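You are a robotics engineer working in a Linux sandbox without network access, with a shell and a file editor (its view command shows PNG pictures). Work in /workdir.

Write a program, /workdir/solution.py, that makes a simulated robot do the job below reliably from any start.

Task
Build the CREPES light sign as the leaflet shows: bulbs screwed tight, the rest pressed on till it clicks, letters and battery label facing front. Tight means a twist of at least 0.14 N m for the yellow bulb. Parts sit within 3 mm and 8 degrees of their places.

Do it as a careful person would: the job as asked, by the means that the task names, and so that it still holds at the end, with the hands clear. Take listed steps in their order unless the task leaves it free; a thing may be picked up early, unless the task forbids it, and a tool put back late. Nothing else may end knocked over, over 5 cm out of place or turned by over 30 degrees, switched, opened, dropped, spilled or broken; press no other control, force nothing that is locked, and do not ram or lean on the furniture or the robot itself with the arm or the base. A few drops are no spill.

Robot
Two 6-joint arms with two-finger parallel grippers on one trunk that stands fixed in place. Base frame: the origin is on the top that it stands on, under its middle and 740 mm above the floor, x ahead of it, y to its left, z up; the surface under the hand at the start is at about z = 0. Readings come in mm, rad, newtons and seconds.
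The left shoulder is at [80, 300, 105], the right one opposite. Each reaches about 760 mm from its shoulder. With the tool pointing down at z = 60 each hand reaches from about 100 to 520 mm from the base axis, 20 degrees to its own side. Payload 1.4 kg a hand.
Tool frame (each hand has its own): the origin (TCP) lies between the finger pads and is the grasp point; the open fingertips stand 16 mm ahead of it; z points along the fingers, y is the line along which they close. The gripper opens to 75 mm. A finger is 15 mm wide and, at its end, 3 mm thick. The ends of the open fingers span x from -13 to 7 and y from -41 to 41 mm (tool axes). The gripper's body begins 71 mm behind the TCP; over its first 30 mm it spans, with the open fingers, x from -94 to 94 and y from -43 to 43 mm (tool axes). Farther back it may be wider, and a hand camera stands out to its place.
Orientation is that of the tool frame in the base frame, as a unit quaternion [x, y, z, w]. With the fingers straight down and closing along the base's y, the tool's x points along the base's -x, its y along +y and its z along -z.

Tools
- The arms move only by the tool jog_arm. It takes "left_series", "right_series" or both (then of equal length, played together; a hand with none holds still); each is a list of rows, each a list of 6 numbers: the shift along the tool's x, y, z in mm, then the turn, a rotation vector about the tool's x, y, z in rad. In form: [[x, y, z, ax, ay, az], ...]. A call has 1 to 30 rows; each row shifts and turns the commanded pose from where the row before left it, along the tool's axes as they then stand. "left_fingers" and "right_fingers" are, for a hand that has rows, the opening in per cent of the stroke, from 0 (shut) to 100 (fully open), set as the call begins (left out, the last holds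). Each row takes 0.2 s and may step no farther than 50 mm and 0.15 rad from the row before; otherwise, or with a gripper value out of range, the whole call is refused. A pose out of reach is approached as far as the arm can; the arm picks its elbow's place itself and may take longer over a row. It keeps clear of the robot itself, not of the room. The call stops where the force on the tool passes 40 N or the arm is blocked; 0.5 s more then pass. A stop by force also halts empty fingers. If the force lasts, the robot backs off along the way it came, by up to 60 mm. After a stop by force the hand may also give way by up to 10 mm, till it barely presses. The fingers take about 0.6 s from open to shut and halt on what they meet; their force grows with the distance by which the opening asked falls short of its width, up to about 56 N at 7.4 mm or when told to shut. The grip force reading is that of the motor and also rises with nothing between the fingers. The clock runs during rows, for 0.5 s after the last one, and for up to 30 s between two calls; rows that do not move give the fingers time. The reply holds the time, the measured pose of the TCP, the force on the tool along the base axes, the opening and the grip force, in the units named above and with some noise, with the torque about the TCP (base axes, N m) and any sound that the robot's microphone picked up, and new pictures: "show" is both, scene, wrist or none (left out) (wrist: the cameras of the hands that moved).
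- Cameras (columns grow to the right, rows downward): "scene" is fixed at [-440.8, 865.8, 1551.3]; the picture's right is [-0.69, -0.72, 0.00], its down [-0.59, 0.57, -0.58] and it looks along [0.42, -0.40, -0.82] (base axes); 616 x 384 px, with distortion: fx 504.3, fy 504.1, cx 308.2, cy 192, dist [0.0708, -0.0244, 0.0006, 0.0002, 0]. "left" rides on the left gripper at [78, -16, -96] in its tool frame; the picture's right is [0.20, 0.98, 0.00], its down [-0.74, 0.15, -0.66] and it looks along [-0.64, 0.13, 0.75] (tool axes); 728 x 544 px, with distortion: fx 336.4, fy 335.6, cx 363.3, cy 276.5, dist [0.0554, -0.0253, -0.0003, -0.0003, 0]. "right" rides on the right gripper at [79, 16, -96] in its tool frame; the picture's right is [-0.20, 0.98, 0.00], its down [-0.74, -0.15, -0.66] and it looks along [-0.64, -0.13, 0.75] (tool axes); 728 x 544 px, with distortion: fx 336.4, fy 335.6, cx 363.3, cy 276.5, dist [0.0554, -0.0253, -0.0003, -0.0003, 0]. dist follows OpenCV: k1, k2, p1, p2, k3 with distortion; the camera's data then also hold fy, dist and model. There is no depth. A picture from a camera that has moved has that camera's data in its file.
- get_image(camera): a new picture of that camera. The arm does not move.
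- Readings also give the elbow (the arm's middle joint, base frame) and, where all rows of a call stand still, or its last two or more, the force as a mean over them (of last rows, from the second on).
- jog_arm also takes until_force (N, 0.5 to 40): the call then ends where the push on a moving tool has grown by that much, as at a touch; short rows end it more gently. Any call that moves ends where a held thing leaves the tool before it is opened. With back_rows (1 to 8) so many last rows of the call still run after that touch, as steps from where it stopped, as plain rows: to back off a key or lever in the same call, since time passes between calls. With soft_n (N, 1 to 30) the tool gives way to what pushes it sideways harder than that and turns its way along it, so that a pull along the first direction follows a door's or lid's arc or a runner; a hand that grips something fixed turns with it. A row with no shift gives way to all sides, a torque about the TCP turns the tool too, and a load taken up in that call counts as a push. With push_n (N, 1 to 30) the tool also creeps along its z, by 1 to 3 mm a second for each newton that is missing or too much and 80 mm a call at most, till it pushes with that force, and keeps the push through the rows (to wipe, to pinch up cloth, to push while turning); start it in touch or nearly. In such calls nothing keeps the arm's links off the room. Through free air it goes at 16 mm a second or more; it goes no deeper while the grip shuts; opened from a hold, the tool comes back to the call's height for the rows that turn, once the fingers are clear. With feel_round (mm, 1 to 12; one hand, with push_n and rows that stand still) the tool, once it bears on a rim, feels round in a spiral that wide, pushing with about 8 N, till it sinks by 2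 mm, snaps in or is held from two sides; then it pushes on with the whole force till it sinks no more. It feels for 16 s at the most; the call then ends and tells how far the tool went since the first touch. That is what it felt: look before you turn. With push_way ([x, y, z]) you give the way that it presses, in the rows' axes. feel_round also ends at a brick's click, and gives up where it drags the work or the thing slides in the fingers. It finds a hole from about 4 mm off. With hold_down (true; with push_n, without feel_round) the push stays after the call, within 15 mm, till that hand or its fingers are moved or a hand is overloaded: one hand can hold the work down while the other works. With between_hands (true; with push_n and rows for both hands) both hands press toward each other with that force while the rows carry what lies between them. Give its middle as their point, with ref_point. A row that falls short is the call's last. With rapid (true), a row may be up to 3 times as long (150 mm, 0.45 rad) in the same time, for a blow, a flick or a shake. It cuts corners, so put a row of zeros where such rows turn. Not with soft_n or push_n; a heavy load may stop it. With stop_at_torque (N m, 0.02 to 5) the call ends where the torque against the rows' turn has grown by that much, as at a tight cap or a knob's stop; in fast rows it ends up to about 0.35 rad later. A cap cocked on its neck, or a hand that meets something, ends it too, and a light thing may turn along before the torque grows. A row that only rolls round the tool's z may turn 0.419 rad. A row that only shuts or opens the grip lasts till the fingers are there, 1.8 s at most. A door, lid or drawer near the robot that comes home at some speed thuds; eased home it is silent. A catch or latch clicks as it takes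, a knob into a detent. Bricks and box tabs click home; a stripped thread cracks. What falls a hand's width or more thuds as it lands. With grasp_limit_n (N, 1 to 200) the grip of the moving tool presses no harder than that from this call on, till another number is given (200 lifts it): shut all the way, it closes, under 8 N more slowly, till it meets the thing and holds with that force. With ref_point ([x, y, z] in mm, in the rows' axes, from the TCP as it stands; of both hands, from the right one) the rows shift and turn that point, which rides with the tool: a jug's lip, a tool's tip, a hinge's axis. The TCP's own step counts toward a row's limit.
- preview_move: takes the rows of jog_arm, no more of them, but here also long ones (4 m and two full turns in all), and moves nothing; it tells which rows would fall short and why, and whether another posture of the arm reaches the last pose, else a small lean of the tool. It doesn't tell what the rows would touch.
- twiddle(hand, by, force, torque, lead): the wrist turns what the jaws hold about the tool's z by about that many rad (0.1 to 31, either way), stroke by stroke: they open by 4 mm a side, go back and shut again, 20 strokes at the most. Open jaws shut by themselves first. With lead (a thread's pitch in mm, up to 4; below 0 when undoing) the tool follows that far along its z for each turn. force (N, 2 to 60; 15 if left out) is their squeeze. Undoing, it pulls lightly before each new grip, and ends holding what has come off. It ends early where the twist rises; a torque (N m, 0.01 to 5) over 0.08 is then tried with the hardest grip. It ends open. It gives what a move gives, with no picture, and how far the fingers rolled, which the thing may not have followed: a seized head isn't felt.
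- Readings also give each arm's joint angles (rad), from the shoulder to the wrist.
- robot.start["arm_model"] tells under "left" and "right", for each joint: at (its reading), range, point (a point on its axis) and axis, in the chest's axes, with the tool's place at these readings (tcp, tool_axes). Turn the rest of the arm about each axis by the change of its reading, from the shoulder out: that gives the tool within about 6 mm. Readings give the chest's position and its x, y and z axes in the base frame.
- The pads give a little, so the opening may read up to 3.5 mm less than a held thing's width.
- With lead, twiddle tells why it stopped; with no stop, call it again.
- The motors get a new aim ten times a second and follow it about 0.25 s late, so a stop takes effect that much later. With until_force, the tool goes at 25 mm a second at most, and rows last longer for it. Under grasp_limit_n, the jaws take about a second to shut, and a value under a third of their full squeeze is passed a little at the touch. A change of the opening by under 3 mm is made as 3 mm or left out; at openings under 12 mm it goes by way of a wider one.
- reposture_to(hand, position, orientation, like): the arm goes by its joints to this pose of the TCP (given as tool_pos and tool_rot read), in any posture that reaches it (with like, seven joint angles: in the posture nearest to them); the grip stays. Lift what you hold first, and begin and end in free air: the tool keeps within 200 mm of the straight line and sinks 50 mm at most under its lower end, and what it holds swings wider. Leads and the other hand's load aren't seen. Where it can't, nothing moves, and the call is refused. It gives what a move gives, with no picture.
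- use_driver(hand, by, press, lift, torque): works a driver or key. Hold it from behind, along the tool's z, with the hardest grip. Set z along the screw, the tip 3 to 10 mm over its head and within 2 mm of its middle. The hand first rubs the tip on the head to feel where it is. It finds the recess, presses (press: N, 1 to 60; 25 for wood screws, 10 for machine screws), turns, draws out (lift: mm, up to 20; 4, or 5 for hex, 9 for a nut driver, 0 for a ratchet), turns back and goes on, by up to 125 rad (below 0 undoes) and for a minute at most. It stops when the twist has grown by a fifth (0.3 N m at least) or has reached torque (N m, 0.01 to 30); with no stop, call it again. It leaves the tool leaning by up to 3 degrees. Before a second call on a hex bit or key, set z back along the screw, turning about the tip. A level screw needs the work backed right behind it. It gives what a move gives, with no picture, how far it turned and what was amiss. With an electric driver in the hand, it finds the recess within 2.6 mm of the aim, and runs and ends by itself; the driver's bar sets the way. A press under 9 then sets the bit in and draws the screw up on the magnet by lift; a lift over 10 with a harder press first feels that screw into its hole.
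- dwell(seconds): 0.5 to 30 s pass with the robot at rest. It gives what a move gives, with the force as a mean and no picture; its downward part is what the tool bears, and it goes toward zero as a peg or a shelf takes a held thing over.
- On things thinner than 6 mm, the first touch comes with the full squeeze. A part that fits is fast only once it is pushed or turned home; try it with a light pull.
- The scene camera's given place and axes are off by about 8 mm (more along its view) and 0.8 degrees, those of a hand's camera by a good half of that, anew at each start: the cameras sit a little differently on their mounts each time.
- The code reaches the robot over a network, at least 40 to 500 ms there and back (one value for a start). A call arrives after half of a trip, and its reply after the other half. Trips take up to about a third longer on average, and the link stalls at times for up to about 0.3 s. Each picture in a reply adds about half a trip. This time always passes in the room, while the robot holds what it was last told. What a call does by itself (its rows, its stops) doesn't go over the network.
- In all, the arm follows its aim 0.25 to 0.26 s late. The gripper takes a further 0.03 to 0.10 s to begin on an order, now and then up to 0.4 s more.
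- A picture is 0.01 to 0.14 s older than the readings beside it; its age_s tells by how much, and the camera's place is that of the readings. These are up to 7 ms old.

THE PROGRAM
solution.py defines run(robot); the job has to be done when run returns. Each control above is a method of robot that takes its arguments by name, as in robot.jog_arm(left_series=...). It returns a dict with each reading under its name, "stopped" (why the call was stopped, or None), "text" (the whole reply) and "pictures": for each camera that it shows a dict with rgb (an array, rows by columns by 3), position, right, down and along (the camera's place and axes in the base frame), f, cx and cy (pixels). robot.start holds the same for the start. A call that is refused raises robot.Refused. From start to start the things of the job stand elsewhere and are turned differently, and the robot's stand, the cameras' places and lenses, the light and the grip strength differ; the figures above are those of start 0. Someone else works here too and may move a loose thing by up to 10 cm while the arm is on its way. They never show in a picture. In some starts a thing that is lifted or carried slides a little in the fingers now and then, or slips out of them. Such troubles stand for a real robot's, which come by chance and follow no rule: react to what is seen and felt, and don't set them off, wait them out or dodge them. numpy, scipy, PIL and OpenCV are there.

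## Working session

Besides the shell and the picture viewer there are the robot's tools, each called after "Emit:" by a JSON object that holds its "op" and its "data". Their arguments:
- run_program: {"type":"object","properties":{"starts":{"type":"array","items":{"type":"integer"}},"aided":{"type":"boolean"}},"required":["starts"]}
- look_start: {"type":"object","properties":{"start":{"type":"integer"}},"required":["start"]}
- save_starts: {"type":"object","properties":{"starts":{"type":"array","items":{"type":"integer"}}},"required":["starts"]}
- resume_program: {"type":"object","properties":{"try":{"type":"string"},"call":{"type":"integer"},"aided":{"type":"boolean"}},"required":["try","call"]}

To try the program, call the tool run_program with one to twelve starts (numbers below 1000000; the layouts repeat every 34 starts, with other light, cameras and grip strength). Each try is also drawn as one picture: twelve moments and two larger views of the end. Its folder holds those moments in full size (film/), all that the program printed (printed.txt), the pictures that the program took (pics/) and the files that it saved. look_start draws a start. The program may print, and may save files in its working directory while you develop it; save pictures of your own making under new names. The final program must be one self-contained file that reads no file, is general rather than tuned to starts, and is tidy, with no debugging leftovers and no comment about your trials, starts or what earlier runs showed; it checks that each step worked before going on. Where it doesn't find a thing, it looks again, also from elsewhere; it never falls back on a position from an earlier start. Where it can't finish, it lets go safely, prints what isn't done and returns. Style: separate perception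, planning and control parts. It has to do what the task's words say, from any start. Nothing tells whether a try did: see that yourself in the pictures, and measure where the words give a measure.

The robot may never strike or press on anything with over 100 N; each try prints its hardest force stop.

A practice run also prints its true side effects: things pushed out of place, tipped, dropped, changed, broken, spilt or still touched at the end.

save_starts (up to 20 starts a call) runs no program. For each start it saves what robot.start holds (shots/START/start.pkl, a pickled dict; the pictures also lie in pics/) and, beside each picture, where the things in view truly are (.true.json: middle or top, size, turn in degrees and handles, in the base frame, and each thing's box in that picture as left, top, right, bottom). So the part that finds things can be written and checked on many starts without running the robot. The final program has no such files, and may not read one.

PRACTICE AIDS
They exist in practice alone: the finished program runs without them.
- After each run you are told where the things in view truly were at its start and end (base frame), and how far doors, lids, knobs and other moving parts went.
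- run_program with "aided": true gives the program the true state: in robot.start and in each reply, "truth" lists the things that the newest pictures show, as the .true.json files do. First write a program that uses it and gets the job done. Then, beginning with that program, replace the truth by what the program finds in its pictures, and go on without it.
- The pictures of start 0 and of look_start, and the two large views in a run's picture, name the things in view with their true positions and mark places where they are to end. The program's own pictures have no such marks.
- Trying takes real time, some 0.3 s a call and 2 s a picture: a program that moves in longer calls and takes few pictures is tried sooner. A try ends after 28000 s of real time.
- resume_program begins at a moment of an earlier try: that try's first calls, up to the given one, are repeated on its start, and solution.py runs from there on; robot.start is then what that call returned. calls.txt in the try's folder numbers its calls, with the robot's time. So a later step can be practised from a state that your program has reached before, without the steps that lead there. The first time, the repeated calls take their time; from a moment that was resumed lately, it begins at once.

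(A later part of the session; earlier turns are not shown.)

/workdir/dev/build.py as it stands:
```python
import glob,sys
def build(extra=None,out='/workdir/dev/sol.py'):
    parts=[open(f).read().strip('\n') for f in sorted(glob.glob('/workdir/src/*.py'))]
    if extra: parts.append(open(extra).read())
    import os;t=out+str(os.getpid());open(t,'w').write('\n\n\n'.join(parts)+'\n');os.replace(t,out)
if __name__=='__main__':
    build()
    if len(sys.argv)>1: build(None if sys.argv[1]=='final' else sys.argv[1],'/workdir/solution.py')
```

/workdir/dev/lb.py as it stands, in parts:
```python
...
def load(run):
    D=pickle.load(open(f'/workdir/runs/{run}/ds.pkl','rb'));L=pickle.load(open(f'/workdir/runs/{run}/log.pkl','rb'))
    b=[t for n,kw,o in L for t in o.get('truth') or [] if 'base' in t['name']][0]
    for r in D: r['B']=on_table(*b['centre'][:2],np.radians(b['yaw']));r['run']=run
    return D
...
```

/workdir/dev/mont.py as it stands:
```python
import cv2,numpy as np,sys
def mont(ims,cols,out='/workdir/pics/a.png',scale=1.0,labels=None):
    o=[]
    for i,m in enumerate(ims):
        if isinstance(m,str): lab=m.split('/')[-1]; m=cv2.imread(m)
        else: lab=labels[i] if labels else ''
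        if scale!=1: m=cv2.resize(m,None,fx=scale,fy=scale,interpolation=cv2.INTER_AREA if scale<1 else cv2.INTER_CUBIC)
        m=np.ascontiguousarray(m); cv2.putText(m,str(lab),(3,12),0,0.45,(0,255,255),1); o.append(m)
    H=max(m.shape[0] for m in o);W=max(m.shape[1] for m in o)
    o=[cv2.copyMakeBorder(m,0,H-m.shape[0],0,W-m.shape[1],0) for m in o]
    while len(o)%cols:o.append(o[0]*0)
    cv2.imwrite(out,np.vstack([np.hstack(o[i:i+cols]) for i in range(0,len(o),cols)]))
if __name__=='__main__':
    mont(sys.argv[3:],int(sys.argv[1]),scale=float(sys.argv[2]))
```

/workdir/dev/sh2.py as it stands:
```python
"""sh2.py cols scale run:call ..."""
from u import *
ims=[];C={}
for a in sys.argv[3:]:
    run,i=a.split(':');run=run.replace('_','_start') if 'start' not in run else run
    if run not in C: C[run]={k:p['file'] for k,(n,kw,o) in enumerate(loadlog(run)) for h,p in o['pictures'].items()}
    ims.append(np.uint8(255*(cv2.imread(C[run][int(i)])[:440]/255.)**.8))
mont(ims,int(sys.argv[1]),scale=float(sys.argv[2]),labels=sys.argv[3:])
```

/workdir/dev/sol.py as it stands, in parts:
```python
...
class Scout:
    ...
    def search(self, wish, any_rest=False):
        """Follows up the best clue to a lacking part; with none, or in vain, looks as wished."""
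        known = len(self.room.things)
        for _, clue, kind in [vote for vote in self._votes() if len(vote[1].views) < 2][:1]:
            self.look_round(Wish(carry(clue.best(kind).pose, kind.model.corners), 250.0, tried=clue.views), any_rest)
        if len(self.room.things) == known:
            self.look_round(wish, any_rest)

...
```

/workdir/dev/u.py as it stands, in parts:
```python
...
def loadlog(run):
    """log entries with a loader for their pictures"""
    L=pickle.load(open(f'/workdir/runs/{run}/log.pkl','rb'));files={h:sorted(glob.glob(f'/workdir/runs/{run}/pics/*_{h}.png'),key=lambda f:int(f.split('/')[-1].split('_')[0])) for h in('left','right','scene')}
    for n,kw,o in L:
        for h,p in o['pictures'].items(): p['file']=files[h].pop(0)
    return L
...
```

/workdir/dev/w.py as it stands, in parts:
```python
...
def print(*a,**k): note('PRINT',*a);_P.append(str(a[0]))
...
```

```bash
cd /workdir/dev; cat > t17.py <<'E'
from u import *
for run in sys.argv[1:]:
    O=pickle.load(open(f'/workdir/runs/{run}/jogs.pkl','rb'))
    for k,(i,f,look,n,dq,e,dQ,q,r) in enumerate(O):
        if f=='move' and n>5 and (e is not None or np.abs(dq).max()>1.5):
            nxt=O[k+1][5] if k+1<len(O) else None
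            d=None if e is None or nxt is None else (e-nxt).round()
            print(i,n,'L' if look else ' ','dq',dq.round(1),'e',d,'q3 %d'%q[2],'max',np.abs(dQ[-5:]).max(0).round().astype(int))
E
python3 t17.py 014_start16 014_start10 | cut -c1-150
```

```text
9 15 L dq [-0.1  0.7 -1.7  1.   0.5 -0.8] e None q3 59 max [2 2 1 0 1 8]
25 29 L dq [-0.1  0.2  0.3 -0.   0.8  0.2] e [-0. -1.  0.] q3 25 max [2 6 3 3 3 4]
70 12   dq [ 1.8  0.1 -1.3  1.3  2.4  1.8] e None q3 68 max [6 6 1 0 1 0]
74 17 L dq [ 0.   0.8 -1.2  0.4 -0.3 -0.1] e [2. 1. 1.] q3 27 max [4 4 6 2 1 2]
85 14 L dq [ 0.6 -1.3  1.8 -0.4 -0.2  0.1] e None q3 53 max [5 4 1 0 1 2]
106 12   dq [-0.2  1.2 -2.   0.8 -0.5 -0.4] e None q3 55 max [ 1  4  6  8  5 14]
126 16 L dq [ 0.2 -0.1  0.9 -0.9  0.1 -0.1] e [ 1. -0. -1.] q3 52 max [ 6 11 16  5  0  0]
148 12   dq [-0.3  0.9 -1.7  0.8 -0.1  0.8] e None q3 47 max [ 0  1  1  3  3 14]
152 12   dq [-0.3  1.2 -2.2  0.9 -0.1  0.7] e None q3 48 max [ 0  1  1  3  3 14]
156 12   dq [-0.3  1.2 -2.   0.7 -0.   0.9] e None q3 48 max [ 0  1  1  3  3 14]
160 12   dq [-0.4  1.5 -2.6  1.  -0.   0.6] e None q3 49 max [ 0  1  1  3  3 14]
169 23 L dq [ 0.  -1.4  2.3 -1.4  0.2 -0.1] e None q3 46 max [ 3 10 10  1  0  5]
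173 45 L dq [-0.1  1.1 -2.3  1.2 -0.5  0.8] e [-1.  2.  0.] q3 63 max [ 1 11 14  4  0  6]
217 40 L dq [-0.1  0.7 -0.8  0.2 -0.1 -0.6] e [-0. -0. -1.] q3 65 max [1 1 7 0 0 6]
241 17 L dq [-0.1  0.7 -0.2 -0.3 -0.   0.6] e [-1.  1. -0.] q3 129 max [1 3 3 0 1 6]
249 22 L dq [ 0.2 -0.1  0.  -0.4  1.5  0.4] e [ 1. -2. -1.] q3 116 max [ 1  2  8 10  6  4]
259 29 L dq [ 0.1  0.3 -0.2 -0.5  1.3 -0.3] e [ 1. -1. -5.] q3 114 max [2 4 5 9 1 4]
269 28 L dq [-0.1 -0.  -0.6  0.5  1.2 -0.9] e [0. 1. 0.] q3 117 max [2 1 3 4 1 4]
273 28 L dq [-0.6  0.1 -0.8  0.5 -1.6  0.3] e None q3 101 max [2 0 4 4 1 6]
276 23 L dq [-0.  -0.   0.4 -0.6 -0.6 -0.9] e [0. 0. 1.] q3 65 max [2 1 2 1 1 6]
289 23 L dq [ 0.4 -1.2  1.2 -0.3 -0.2 -0. ] e [ 1. -1. -1.] q3 96 max [ 4  1  9 10  1  4]
298 29 L dq [-0.1  0.1  0.1  0.2 -0.1  0.6] e [-1.  1. -4.] q3 122 max [1 2 2 7 0 5]
302 22   dq [-0.  -1.2  2.3 -1.6 -0.8  0.3] e None q3 68 max [6 2 0 4 2 0]
306 22 L dq [ 0.2 -0.5  1.3 -0.7 -0.3 -0.3] e [ 0. -2. -1.] q3 62 max [0 2 7 6 3 6]
316 12   dq [-0.9 -1.5  2.6 -1.9 -0.6  0.4] e None q3 68 max [5 4 1 4 0 0]
321 18 L dq [ 0.  -0.2  0.7 -0.9 -0.1  0.2] e [-1.  1. -0.] q3 127 max [6 3 7 9 0 6]
328 23 L dq [ 0.4  0.3  0.   0.5  0.3 -0.3] e [-1.  0. -1.] q3 119 max [0 4 5 9 3 3]
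332 24   dq [-0.9 -0.4  1.7 -0.9 -1.4 -0.7] e None q3 68 max [6 7 1 4 2 0]
336 23 L dq [ 0.1 -0.8  1.3 -1.6 -0.4 -0.1] e [ -1.  18. -26.] q3 56 max [ 1  7 15 10  7  3]
337 17   dq [ 1.8  0.8 -1.4  2.   1.9  1.2] e None q3 68 max [ 7  5 13  1  1  0]
344 12 L dq [-0.2  0.1 -1.5  0.6 -0.2 -1.2] e [-0. -0. -0.] q3 83 max [2 5 2 3 3 4]
352 26 L dq [ 0.   0.7 -0.3  1.5 -0.  -0.1] e [22.  6. 94.] q3 25 max [0 6 1 2 0 0]
353 17   dq [-2.2 -1.5  3.3 -1.8 -2.9 -0.8] e None q3 68 max [7 6 8 2 1 0]
361 12 L dq [-0.4 -0.3 -0.4  0.4  0.4 -0.2] e [-1.  1. -1.] q3 91 max [2 4 2 4 2 4]
370 23 L dq [ 0.1 -0.7  1.2 -0.4 -0.1 -0.5] e [-1.  0. -7.] q3 57 max [ 1  2 14 12  5  6]
379 13   dq [-0.1 -1.6  2.5 -1.7  0.2  0.9] e None q3 68 max [5 4 1 4 1 0]
380 23 L dq [ 0.4 -1.2  2.9 -1.6  0.2  0.1] e None q3 27 max [0 5 0 1 0 0]
385 31 L dq [ 0.2 -0.4  0.3  0.7  0.4  0.6] e [ 1.  1. -5.] q3 109 max [0 3 6 9 1 6]
389 20   dq [-1.5 -0.5  2.3 -1.9 -2.  -0.5] e None q3 68 max [5 2 3 6 2 0]
394 21 L dq [-0.1 -0.3  0.4 -0.3 -0.5 -0.1] e [ 1.  1. -8.] q3 37 max [1 4 8 4 7 2]
409 22 L dq [-0.2 -0.8  1.6 -0.5  1.1 -0.2] e [-13.   7. -18.] q3 111 max [0 0 9 4 0 0]
416 30 L dq [-0.2 -0.1 -0.1  0.2  0.1  0.3] e [-0. -1. -1.] q3 124 max [2 2 3 6 1 4]
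420 18   dq [-2.1 -0.7  2.1 -1.4 -2.1 -0.6] e None q3 68 max [4 1 3 4 4 0]
424 20 L dq [-0.  -0.3  0.3  0.5 -0.4 -0.4] e [-2.  2.  0.] q3 26 max [2 5 5 1 1 6]
433 15   dq [-0.8 -0.8  1.5 -1.2 -0.6  0.1] e None q3 68 max [4 5 2 1 3 0]
437 24 L dq [-0.   0.1  0.1 -0.6  1.1  0.1] e [-1. -0. -4.] q3 121 max [ 2  4  6 10  7  1]
446 21 L dq [ 0.2 -0.1 -0.3  0.8 -0.1 -0.2] e [-1. -1.  1.] q3 38 max [4 1 6 6 0 4]
460 27 L dq [-0.1 -0.  -0.1  1.7 -0.1 -0.6] e [ 0. -1. -3.] q3 124 max [ 0  2  8 10  0  0]
464 19   dq [-0.9 -1.6  3.2 -1.9 -1.   0. ] e None q3 68 max [4 2 4 6 3 0]
468 22 L dq [ 0.  -0.1  0.3  0.1  0.3 -0.1] e [-0.  1. -0.] q3 53 max [2 9 9 0 1 6]
480 11   dq [-0.3 -0.9  1.8 -1.  -0.4  0.4] e None q3 68 max [4 5 1 0 2 5]
12 32 L dq [-1.  -0.3  0.8 -1.8 -1.6 -1.3] e None q3 89 max [1 3 7 4 4 7]
19 12   dq [-1.3 -1.2  1.9 -1.3 -1.3 -0.3] e None q3 68 max [8 1 4 2 1 4]
25 28 L dq [-0.   0.7 -0.5  0.1 -0.4  0.2] e [ 1.  1. -1.] q3 77 max [ 0  4 13  2  0  0]
32 15   dq [-1.  -0.9  1.8 -0.9 -1.2 -0.1] e None q3 68 max [8 3 1 1 0 3]
64 16   dq [ 1.7  0.2 -0.7  0.3  0.9  0.1] e None q3 68 max [7 2 2 1 0 0]
68 29 L dq [ 0.1  0.1  0.2 -0.4  0.1 -0.6] e [-0. -1.  1.] q3 75 max [1 0 1 1 0 8]
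111 33 L dq [-0.3  0.1 -0.1  0.6 -0.5 -0.3] e [-0.  1.  1.] q3 84 max [ 0  3 11  2  0  0]
157 18 L dq [-0.2  0.5 -0.5 -0.3 -0.2 -0. ] e [ 0. -1.  2.] q3 81 max [ 7  9 10  1  0  1]
199 26 L dq [ 0.5  0.2 -0.5  0.7 -0.6  0.1] e [1. 0. 1.] q3 64 max [ 4  3 13  4  0 10]
213 22 L dq [-0.3  0.2 -0.3 -0.8  1.8  0.5] e [-0. -1.  3.] q3 129 max [ 0  4  6 11  7  4]
224 21 L dq [-0.2  0.3 -0.3  0.1 -0.2 -0.3] e [-0.  0.  1.] q3 72 max [ 3  2  7  3  0 10]
234 12 L dq [-0.2 -0.4  0.3 -5.6 -0.1  0.2] e None q3 64 max [1 7 1 0 0 1]
242 14 L dq [-0.  -0.2 -0.1 -0.1  0.3 -0.2] e [ 0.  2. -1.] q3 101 max [ 5  1  3  5  2 10]
250 25 L dq [-0.4 -0.4  0.1  1.4 -0.  -0. ] e [ 0.  0. -1.] q3 145 max [0 3 6 7 2 5]
258 18 L dq [-0.1  0.5 -0.4 -0.  -0.1  0.3] e [ 1. -0.  0.] q3 85 max [3 2 2 0 0 4]
273 24 L dq [-0.   0.  -0.4 -0.4  0.9  0.6] e [ 1.  1. -0.] q3 102 max [1 3 6 9 6 0]
281 12 L dq [-0.  -0.5  0.6 -1.9 -0.   0.1] e [ 4. -3.  1.] q3 69 max [4 4 6 0 0 3]
297 29 L dq [ 0.2 -0.6  0.1  0.3  0.9  0.1] e [-1.  1. -0.] q3 122 max [ 0  3  7 10  3  6]
306 14 L dq [-0.1  0.2 -0.2 -0.2  0.4  0.2] e [-0.  1. -0.] q3 66 max [3 1 2 2 1 4]
318 27 L dq [ 0.1 -0.2 -0.3  0.3  0.5 -0.2] e [-1.  1.  0.] q3 120 max [4 1 3 5 1 4]
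325 22 L dq [ 0.2 -0.1  0.   0.4  0.9 -0.4] e [ 0. -0. -1.] q3 117 max [ 2  3  6 10  7  2]
332 23 L dq [ 0.1 -1.2  2.  -4.5 -0.2  0.2] e [ 1. -0.  1.] q3 36 max [4 2 4 1 1 3]
347 23 L dq [ 0.1 -0.2 -0.2 -0.3  0.8 -0. ] e [-1.  0.  0.] q3 106 max [1 3 2 3 5 2]
355 13 L dq [ 0.2 -1.4  3.1 -2.2  0.6  0.2] e [ -4.  10. -20.] q3 25 max [ 4  5 11  5  1  2]
356 15   dq [ 0.5  0.9 -1.5  1.1  0.2 -0.6] e None q3 68 max [7 6 4 1 0 0]
363 11 L dq [ 0.1  0.3 -0.8  0.2 -0.2  0.3] e [-1.  1.  0.] q3 90 max [0 4 3 4 1 3]
372 22 L dq [-0.2 -0.3  0.9 -0.9  0.6  0. ] e [-2. -0.  1.] q3 38 max [5 1 2 0 1 2]
384 25 L dq [ 0.5  0.6 -0.5  0.5  0.9 -0. ] e [-1. -0. -2.] q3 123 max [ 0  3  6 10  6  6]
391 23 L dq [ 0.2 -1.4  2.9 -1.3  0.6  0.2] e [ 0.  2. -1.] q3 25 max [3 2 4 4 4 1]
```

```bash
cd /workdir/dev; awk '$1>=226 && $1<=242' ../runs/014_start16/notes.txt | cut -c1-200; python3 - <<'E'
from u import *
L=loadlog('014_start16')
for i in range(227,240):
    n,kw,o=L[i];h='left' if 'left_series' in kw else 'right'
    print(i,h,len(kw[h+'_series']),o['time'],o[h+'_tool_pos'],o[h+'_finger_gap'],o[h+'_wrist_force'],[ (t['centre'],t['yaw'],t['tilt']) for t in o.get('truth') or [] if 'batt' in t['name']],o.get('heard'))
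E
python3 sh2.py 3 0.55 014_16:230 014_16:232 014_16:235
```

```text
226 637s   bear 0.00 [-0.6 -0.3 -1.2 -0.   0.2  0. ] [-1.8, -1.8, -1.0]
228 639s DONE knob
228 639s PLAN battery [ 388. -464.   15.] r/90>[ 241. -112.   15.]l l/55>[ 240. -180.    1.]u r/8>[ 406. -170.   30.]u cpu 5.2
230 651s   sight battery 0.44 44 [ 9.4  0.7 16.3 -0.2  0.5 -0.1]
230 651s PRINT battery: the battery does not lie as was thought
230 651s PLAN battery [ 406. -457.   15.] r/100>[ 241. -112.   15.]l l/55>[ 240. -180.    1.]u r/8>[ 406. -170.   30.]u cpu 4.5
231 657s   sight battery 0.46 44 [ 1.7 -0.1  1.   0.2 -0.2 -0.1]
234 661s PRINT battery: the battery was not gripped
234 661s PLAN battery [ 407. -456.   15.] r/100>[ 241. -112.   15.]l l/55>[ 240. -180.    1.]u r/8>[ 406. -170.   30.]u cpu 5.2
235 668s   sight battery 0.38 35 [ 1.   0.5 15.3  0.   0.1 -0.1]
235 668s PRINT battery: the battery is not where it was
237 672s look 273.00 ('right', [264.0, -418.0, 283.0])
237 672s things bat(418,-508)0.6
237 672s PLAN battery [ 418. -509.   15.] r/100>[ 270. -396.   15.]l r/55>[260. -80.   1.]u r/8>[ 406. -170.   30.]u cpu 5.0
238 680s   sight battery 0.95 85 [ 1.7 -1.3 -2.4 -0.2  0.1 -0. ]
240 683s   took 39.60 [ 0.1 -0.  -0.9 -0.  -0.1  0. ] F [-0.1, -0.5, 2.1]
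241 688s   held  [-2.4  0.6 -1.5  0.2  2.2 -0.4] gap 39.60 0.84/75
227 left 1 638.0 [452.6, 195.2, 50.8] 36.6 [-0.3, 0.7, 0.7] [([393.0, -444.0, 14.0], -100.0, 90)] None
228 left 2 639.1 [452.6, 196.1, 88.9] 36.6 [0.5, 0.2, -0.5] [([393.0, -444.0, 14.0], -100.0, 90)] None
229 left 11 647.3 [285.2, 381.9, 380.0] 36.6 [0.2, 0.0, -1.4] [([393.0, -444.0, 14.0], -100.0, 90)] None
230 right 14 650.8 [373.1, -441.3, 62.6] 62.2 [-0.5, -0.4, 0.2] [([428.0, -487.0, 14.0], -99.0, 90)] None
231 right 5 657.2 [379.2, -435.7, 60.5] 62.2 [0.8, -0.6, -0.8] [([428.0, -487.0, 14.0], -99.0, 90)] None
232 right 5 659.2 [382.6, -432.8, 25.7] 62.2 [-2.7, 1.7, 12.2] [([428.0, -487.0, 14.0], -99.0, 90)] None
233 right 1 660.1 [382.5, -432.8, 25.6] 62.2 [-2.6, 0.0, 11.8] [([428.0, -487.0, 14.0], -99.0, 90)] None
234 right 2 661.2 [376.4, -430.5, 66.0] 62.2 [-0.6, 0.0, -1.3] [([429.0, -487.0, 14.0], -99.0, 90)] None
235 right 4 667.9 [407.4, -436.7, 61.8] 62.2 [-2.6, 0.0, 0.3] [([429.0, -487.0, 14.0], -99.0, 90)] None
236 right 4 669.7 [408.5, -437.3, 120.2] 62.2 [-0.7, 1.3, -1.3] [([429.0, -487.0, 14.0], -99.0, 90)] None
237 right 8 672.1 [365.0, -434.4, 205.8] 75.1 [0.7, 0.0, 1.2] [([429.0, -487.0, 14.0], -99.0, 90)] None
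238 right 8 680.0 [394.3, -484.8, 63.0] 62.2 [-0.9, 0.6, 0.2] [([429.0, -487.0, 14.0], -99.0, 90)] None
239 right 5 681.9 [399.8, -484.2, 18.7] 62.2 [-0.3, -1.1, -0.5] [([429.0, -487.0, 14.0], -99.0, 90)] NoneTraceback (most recent call last):
  File "/workdir/dev/sh2.py", line 7, in <module>
    ims.append(np.uint8(255*(cv2.imread(C[run][int(i)])[:440]/255.)**.8))
                                        ~~~~~~^^^^^^^^
KeyError: 232
```

```bash
cd /workdir/dev; cat ../runs/01[34]_*/notes.txt | grep "  sight" | python3 -c "
import sys,re,collections,numpy as np
D=collections.defaultdict(list)
for l in sys.stdin:
    m=re.search(r'sight (\w+) ([\d.]+) (\d+) \[(.*)\]',l);v=np.array(m[4].split(),float)
    D[m[1] if len(m[1])>1 else 'letter'].append((float(m[2]),int(m[3]),round(np.linalg.norm(v[:3]))))
for k,v in D.items(): print(k,len(v),sorted(v)[:22])
"; python3 sh2.py 3 0.55 014_16:230 014_16:231 014_16:235
```

```text
bulb 81 [(0.57, 126, 3), (0.63, 121, 5), (0.65, 103, 5), (0.66, 107, 3), (0.7, 83, 2), (0.7, 121, 5), (0.7, 124, 7), (0.71, 62, 1), (0.71, 87, 9), (0.71, 91, 0), (0.72, 55, 3), (0.72, 107, 4), (0.72, 117, 4), (0.72, 118, 6), (0.72, 132, 8), (0.73, 63, 2), (0.73, 128, 2), (0.74, 87, 3), (0.74, 108, 10), (0.74, 119, 5), (0.75, 113, 5), (0.75, 113, 5)]
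knob 34 [(0.13, 38, 2), (0.16, 40, 8), (0.28, 50, 14), (0.35, 71, 10), (0.36, 55, 14), (0.36, 61, 14), (0.42, 15, 4), (0.52, 32, 10), (0.7, 90, 2), (0.71, 97, 3), (0.72, 96, 3), (0.74, 91, 3), (0.74, 95, 4), (0.77, 102, 2), (0.78, 93, 4), (0.79, 93, 1), (0.79, 99, 13), (0.79, 108, 4), (0.81, 110, 2), (0.82, 104, 14), (0.82, 114, 1), (0.83, 108, 4)]
battery 105 [(0.16, 42, 4), (0.21, 39, 15), (0.22, 38, 13), (0.24, 37, 14), (0.38, 35, 15), (0.44, 44, 19), (0.46, 44, 2), (0.61, 110, 8), (0.67, 116, 4), (0.71, 84, 4), (0.71, 93, 1), (0.75, 65, 3), (0.75, 84, 6), (0.75, 85, 2), (0.75, 101, 2), (0.75, 135, 7), (0.76, 68, 4), (0.76, 112, 5), (0.77, 70, 8), (0.78, 131, 8), (0.8, 91, 6), (0.8, 100, 19)]
letter 315 [(0.48, 108, 7), (0.5, 37, 6), (0.5, 119, 8), (0.52, 72, 8), (0.52, 140, 13), (0.55, 181, 20), (0.56, 160, 6), (0.57, 164, 2), (0.57, 164, 4), (0.58, 115, 3), (0.58, 124, 3), (0.58, 124, 3), (0.58, 182, 3), (0.59, 142, 5), (0.6, 112, 5), (0.6, 132, 7), (0.6, 146, 3), (0.6, 149, 2), (0.6, 193, 2), (0.61, 107, 4), (0.61, 153, 5), (0.61, 176, 9)]
```

```bash
cd /workdir/dev; python3 - <<'E'
from u import *
L=loadlog('014_start16')
for i in list(range(335,346))+list(range(351,362)):
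    n,kw,o=L[i];h='left'
    print(i,'L' if 'left_series' in kw else 'R',o['time'],o[h+'_tool_pos'],o[h+'_finger_gap'],o[h+'_finger_force'],o[h+'_wrist_force'],[ (t['centre'],t['yaw'],t['tilt']) for t in o.get('truth') or [] if 'letter r' in t['name']],o.get('heard'))
E
```

```text
335 L 960.2 [326.0, 152.4, 77.1] 45.1 40.4 [-0.7, 0.5, -0.7] [([318.0, 151.0, 44.0], 168.0, 0)] None
336 L 965.6 [529.6, 110.4, 175.6] 45.1 40.7 [-2.7, 2.1, -2.0] [([514.0, 105.0, 133.0], -100.0, 2)] None
337 L 970.4 [257.1, 399.6, 366.2] 45.1 40.5 [-0.1, -0.6, -0.8] [([256.0, 414.0, 355.0], -53.0, 13)] None
338 R 976.5 [256.8, 399.9, 368.4] 45.1 40.2 [-0.4, 0.0, -1.4] [([256.0, 414.0, 361.0], -53.0, 14)] None
339 R 979.1 [256.8, 399.9, 368.5] 45.1 40.1 [-0.3, -0.9, -1.4] [([256.0, 414.0, 361.0], -53.0, 14)] None
340 R 985.2 [256.8, 400.0, 368.7] 45.1 40.4 [0.9, -1.1, -1.0] [([256.0, 414.0, 361.0], -53.0, 14)] None
341 R 988.5 [256.8, 400.0, 368.8] 45.1 40.2 [-0.6, 0.6, 0.0] [([256.0, 414.0, 361.0], -53.0, 14)] None
342 R 991.8 [256.8, 400.0, 368.8] 45.1 40.0 [0.3, -1.0, -0.7] [([256.0, 414.0, 361.0], -53.0, 14)] None
343 L 993.0 [256.8, 400.0, 368.8] 45.1 39.9 [0.6, 0.6, -1.0] [([256.0, 414.0, 361.0], -53.0, 14)] None
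344 L 996.6 [489.9, 396.2, 89.8] 45.1 40.2 [-0.1, 0.0, 0.1] [([492.0, 401.0, 73.0], -28.0, 0)] None
345 L 998.5 [486.9, 394.7, 61.8] 45.1 40.4 [0.9, 0.4, 0.4] [([490.0, 400.0, 45.0], -27.0, 1)] None
351 L 1009.4 [486.9, 395.5, 59.8] 45.1 43.5 [-1.5, -1.3, 0.5] [([490.0, 400.0, 44.0], -27.0, 0)] None
352 L 1015.6 [525.3, 114.5, 167.5] 45.1 43.2 [2.8, -1.2, 0.0] [([530.0, 98.0, 199.0], -99.0, 8)] None
353 L 1020.4 [258.4, 403.3, 360.3] 45.1 43.4 [-0.1, 0.3, -2.6] [([256.0, 420.0, 310.0], -51.0, 16)] None
354 R 1024.7 [258.6, 403.5, 361.9] 45.1 43.3 [0.3, 0.6, -2.4] [([258.0, 421.0, 359.0], -52.0, 24)] None
355 R 1028.8 [258.5, 403.5, 362.1] 45.1 43.4 [-0.5, 0.7, -0.6] [([257.0, 421.0, 359.0], -52.0, 24)] None
356 R 1031.4 [258.5, 403.5, 362.2] 45.1 43.9 [0.0, 0.6, -0.5] [([257.0, 421.0, 360.0], -52.0, 24)] None
357 R 1037.5 [258.5, 403.4, 362.3] 45.1 43.3 [-0.2, 0.0, -1.8] [([257.0, 420.0, 360.0], -52.0, 24)] None
358 R 1040.8 [258.5, 403.4, 362.4] 45.1 43.2 [-0.2, 1.0, -0.7] [([257.0, 420.0, 360.0], -52.0, 24)] None
359 R 1044.1 [258.5, 403.4, 362.4] 45.1 43.2 [-0.5, 0.0, -0.6] [([257.0, 420.0, 360.0], -52.0, 24)] None
360 L 1045.3 [258.5, 403.4, 362.4] 45.1 43.7 [-0.1, 0.0, -0.8] [([257.0, 420.0, 360.0], -52.0, 24)] None
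361 L 1048.9 [475.3, 321.6, 86.9] 45.1 43.2 [-1.9, 0.0, -0.8] [([472.0, 325.0, 69.0], -117.0, 3)] None
```

```bash
cd /workdir/dev; python3 sh2.py 3 0.55 014_16:336 014_16:352 014_16:370 014_16:372 014_16:409 014_10:355 && echo ok
```

```text
ok
```

```bash
cd /workdir/dev; python3 - <<'E'
from u import *
for run,calls in (('014_start16',(336,337,352,353,370,394,409,25,126,446)),('014_start10',(355,391,332))):
    O=pickle.load(open(f'/workdir/runs/{run}/jogs.pkl','rb'));L=loadlog(run)
    for i,f,look,n,dq,e,dQ,q,r in O:
        if i in calls:
            print(run[-2:],i,[k[0] for k in L[i][1] if 'series' in k],'e',None if e is None else e.round(),'q',q.round())
            for j in (1,2): print('   ',' '.join('%3d'%x for x in dQ[:,j].round()))
E
```

```text
16 25 ['r'] e [-21.  15.  -2.] q [ 43.  56.  25.  64.  66. -30.]
      0   0   0  -1   0   1   1   1   2   2   2   2   2   2   2   2   2   2   2   1   1   1   1   1   1   1   6   3   0
     -1  -1  -1  -3  -4 -11 -11  -6  -2  -2  -2  -2  -2  -2  -2  -2  -2  -2  -2  -2  -2  -2  -2  -2  -2  -2  -3  -1   0
16 126 ['r'] e [-14.  17.  -1.] q [  46.   38.   52.   86.   97. -109.]
      0   0   0   0  -3  -8  -8   0   0   0   0   0   8  11   5   0
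     -2  -1  -2  -3   3   7   7   0   0   0   0   0 -11 -16  -7   0
16 336 ['l'] e [-31.  29. -29.] q [23. 32. 57. 56. 96.  6.]
      0   0  -1   0   1   1   2   3   3   3   3   3   3   3   3   3   2   1   1   1  -7  -6   0
     -1  -1  -3  -4 -10 -10  -6  -5  -5  -5  -5  -5  -5  -4  -4  -4  -3   0   0   0  15  12   0
16 337 ['l'] e [-30.  11.  -3.] q [-29. -20.  69.  83.  90.   6.]
      1   4  -3  -4  -4  -4  -4  -4  -3  -4  -4  -4  -4  -5  -5  -4  -2
     -6 -17  -2   0   0   0   0   0   0   0   0   0   0   9  13  12   5
16 352 ['l'] e [-9. 17. 47.] q [22. 48. 25. 79. 94.  7.]
      0   0   0  -1  -2  -2  -2  -2  -2  -2   0   0   0   0   0   0   0   0   0   1   6   6   6   6   2   0
     -2  -1  -3  -3  -6  -6  -6  -7  -7  -7  -1   0   0   0   0   0   0   0   0   0  -1  -1  -1  -1   0   0
16 353 ['l'] e [-32.  11. -47.] q [-29. -20.  69.  83.  90.   7.]
     -2  -6  -6  -6  -6  -5  -4  -5  -5  -5  -5  -6  -6  -6   0   1   0
      0   1   1   1   1   2   2   2   2   2   2   2   3   3   8   8   3
16 370 ['l'] e [-20.  22.  -7.] q [23. 32. 57. 56. 96.  6.]
      0   0  -1   1   3   4   4   0   0   0   0   0   0   2   2   2   2   2   2   0  -2  -1   0
     -1  -1  -3  -5 -13 -15 -16  -4  -4  -4  -4  -4  -4  -1   0   0   0   0   0   8  14   5   0
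16 394 ['l'] e [-15.  23.  -9.] q [ 31.  41.  38.  67. 101.  12.]
      0   0   0   0   1   1   4   5   5   5   5   5   5   5   5   2   1   1   1  -4   0
     -1  -1  -3  -4 -10 -11  -8  -7  -7  -7  -7  -7  -7  -7  -7  -2   0   0   0   8   0
16 409 ['l'] e [-32.  20. -19.] q [ 52.  11. 112.  69. 112.  97.]
      0   0   1  -1  -3  -3  -3  -3  -3  -3  -3  -4  -4  -4  -5  -5   0   0   0   0   0   0
     -2  -2  -5  -1  -4  -4  -2   4   4   4   4   5   5   5   6   6   9   9   9   8   3   0
16 446 ['r'] e [-10.  18.   4.] q [ 20.  39.  39.  78.  59. -54.]
      0   0   0   1   2   2   2   2   1   0   0   0   0   0   0   0   0   0   1   1   0
     -2  -1  -3  -4  -9 -10 -10 -11  -2   0   0   0   0   0   0   0   0   0   6   3   0
10 332 ['l'] e [20.  0. -1.] q [45. 38. 36. 86. 90.  1.]
      0   0   1  -1  -2  -2  -1   0   0   0   0   0   0   0   0   0   0   0   0   0   2   1   0
     -2  -2  -5  -2  -6  -6  -3   0   0   0   0   0   0   0   0   0   0   0   0   0   4   2   0
10 355 ['l'] e [13.  5. -8.] q [45. 45. 25. 78. 90.  0.]
      0   0   0   2   4   5   5   5   5   5   5   2   0
     -2  -1  -3  -4  -9  -9 -10 -10 -10 -11 -11  -4   0
10 391 ['l'] e [15.  3. -4.] q [45. 47. 26. 62. 91.  0.]
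     -1   0   0   1   4   4   1   0   0   0   0   0   0   0   0   0   0   1   2   2   2   2   0
     -1  -1  -3  -6 -15 -16  -4  -1  -1  -1  -1  -1  -1  -1  -1  -1  -1   0   0   0   0  -4   0
```

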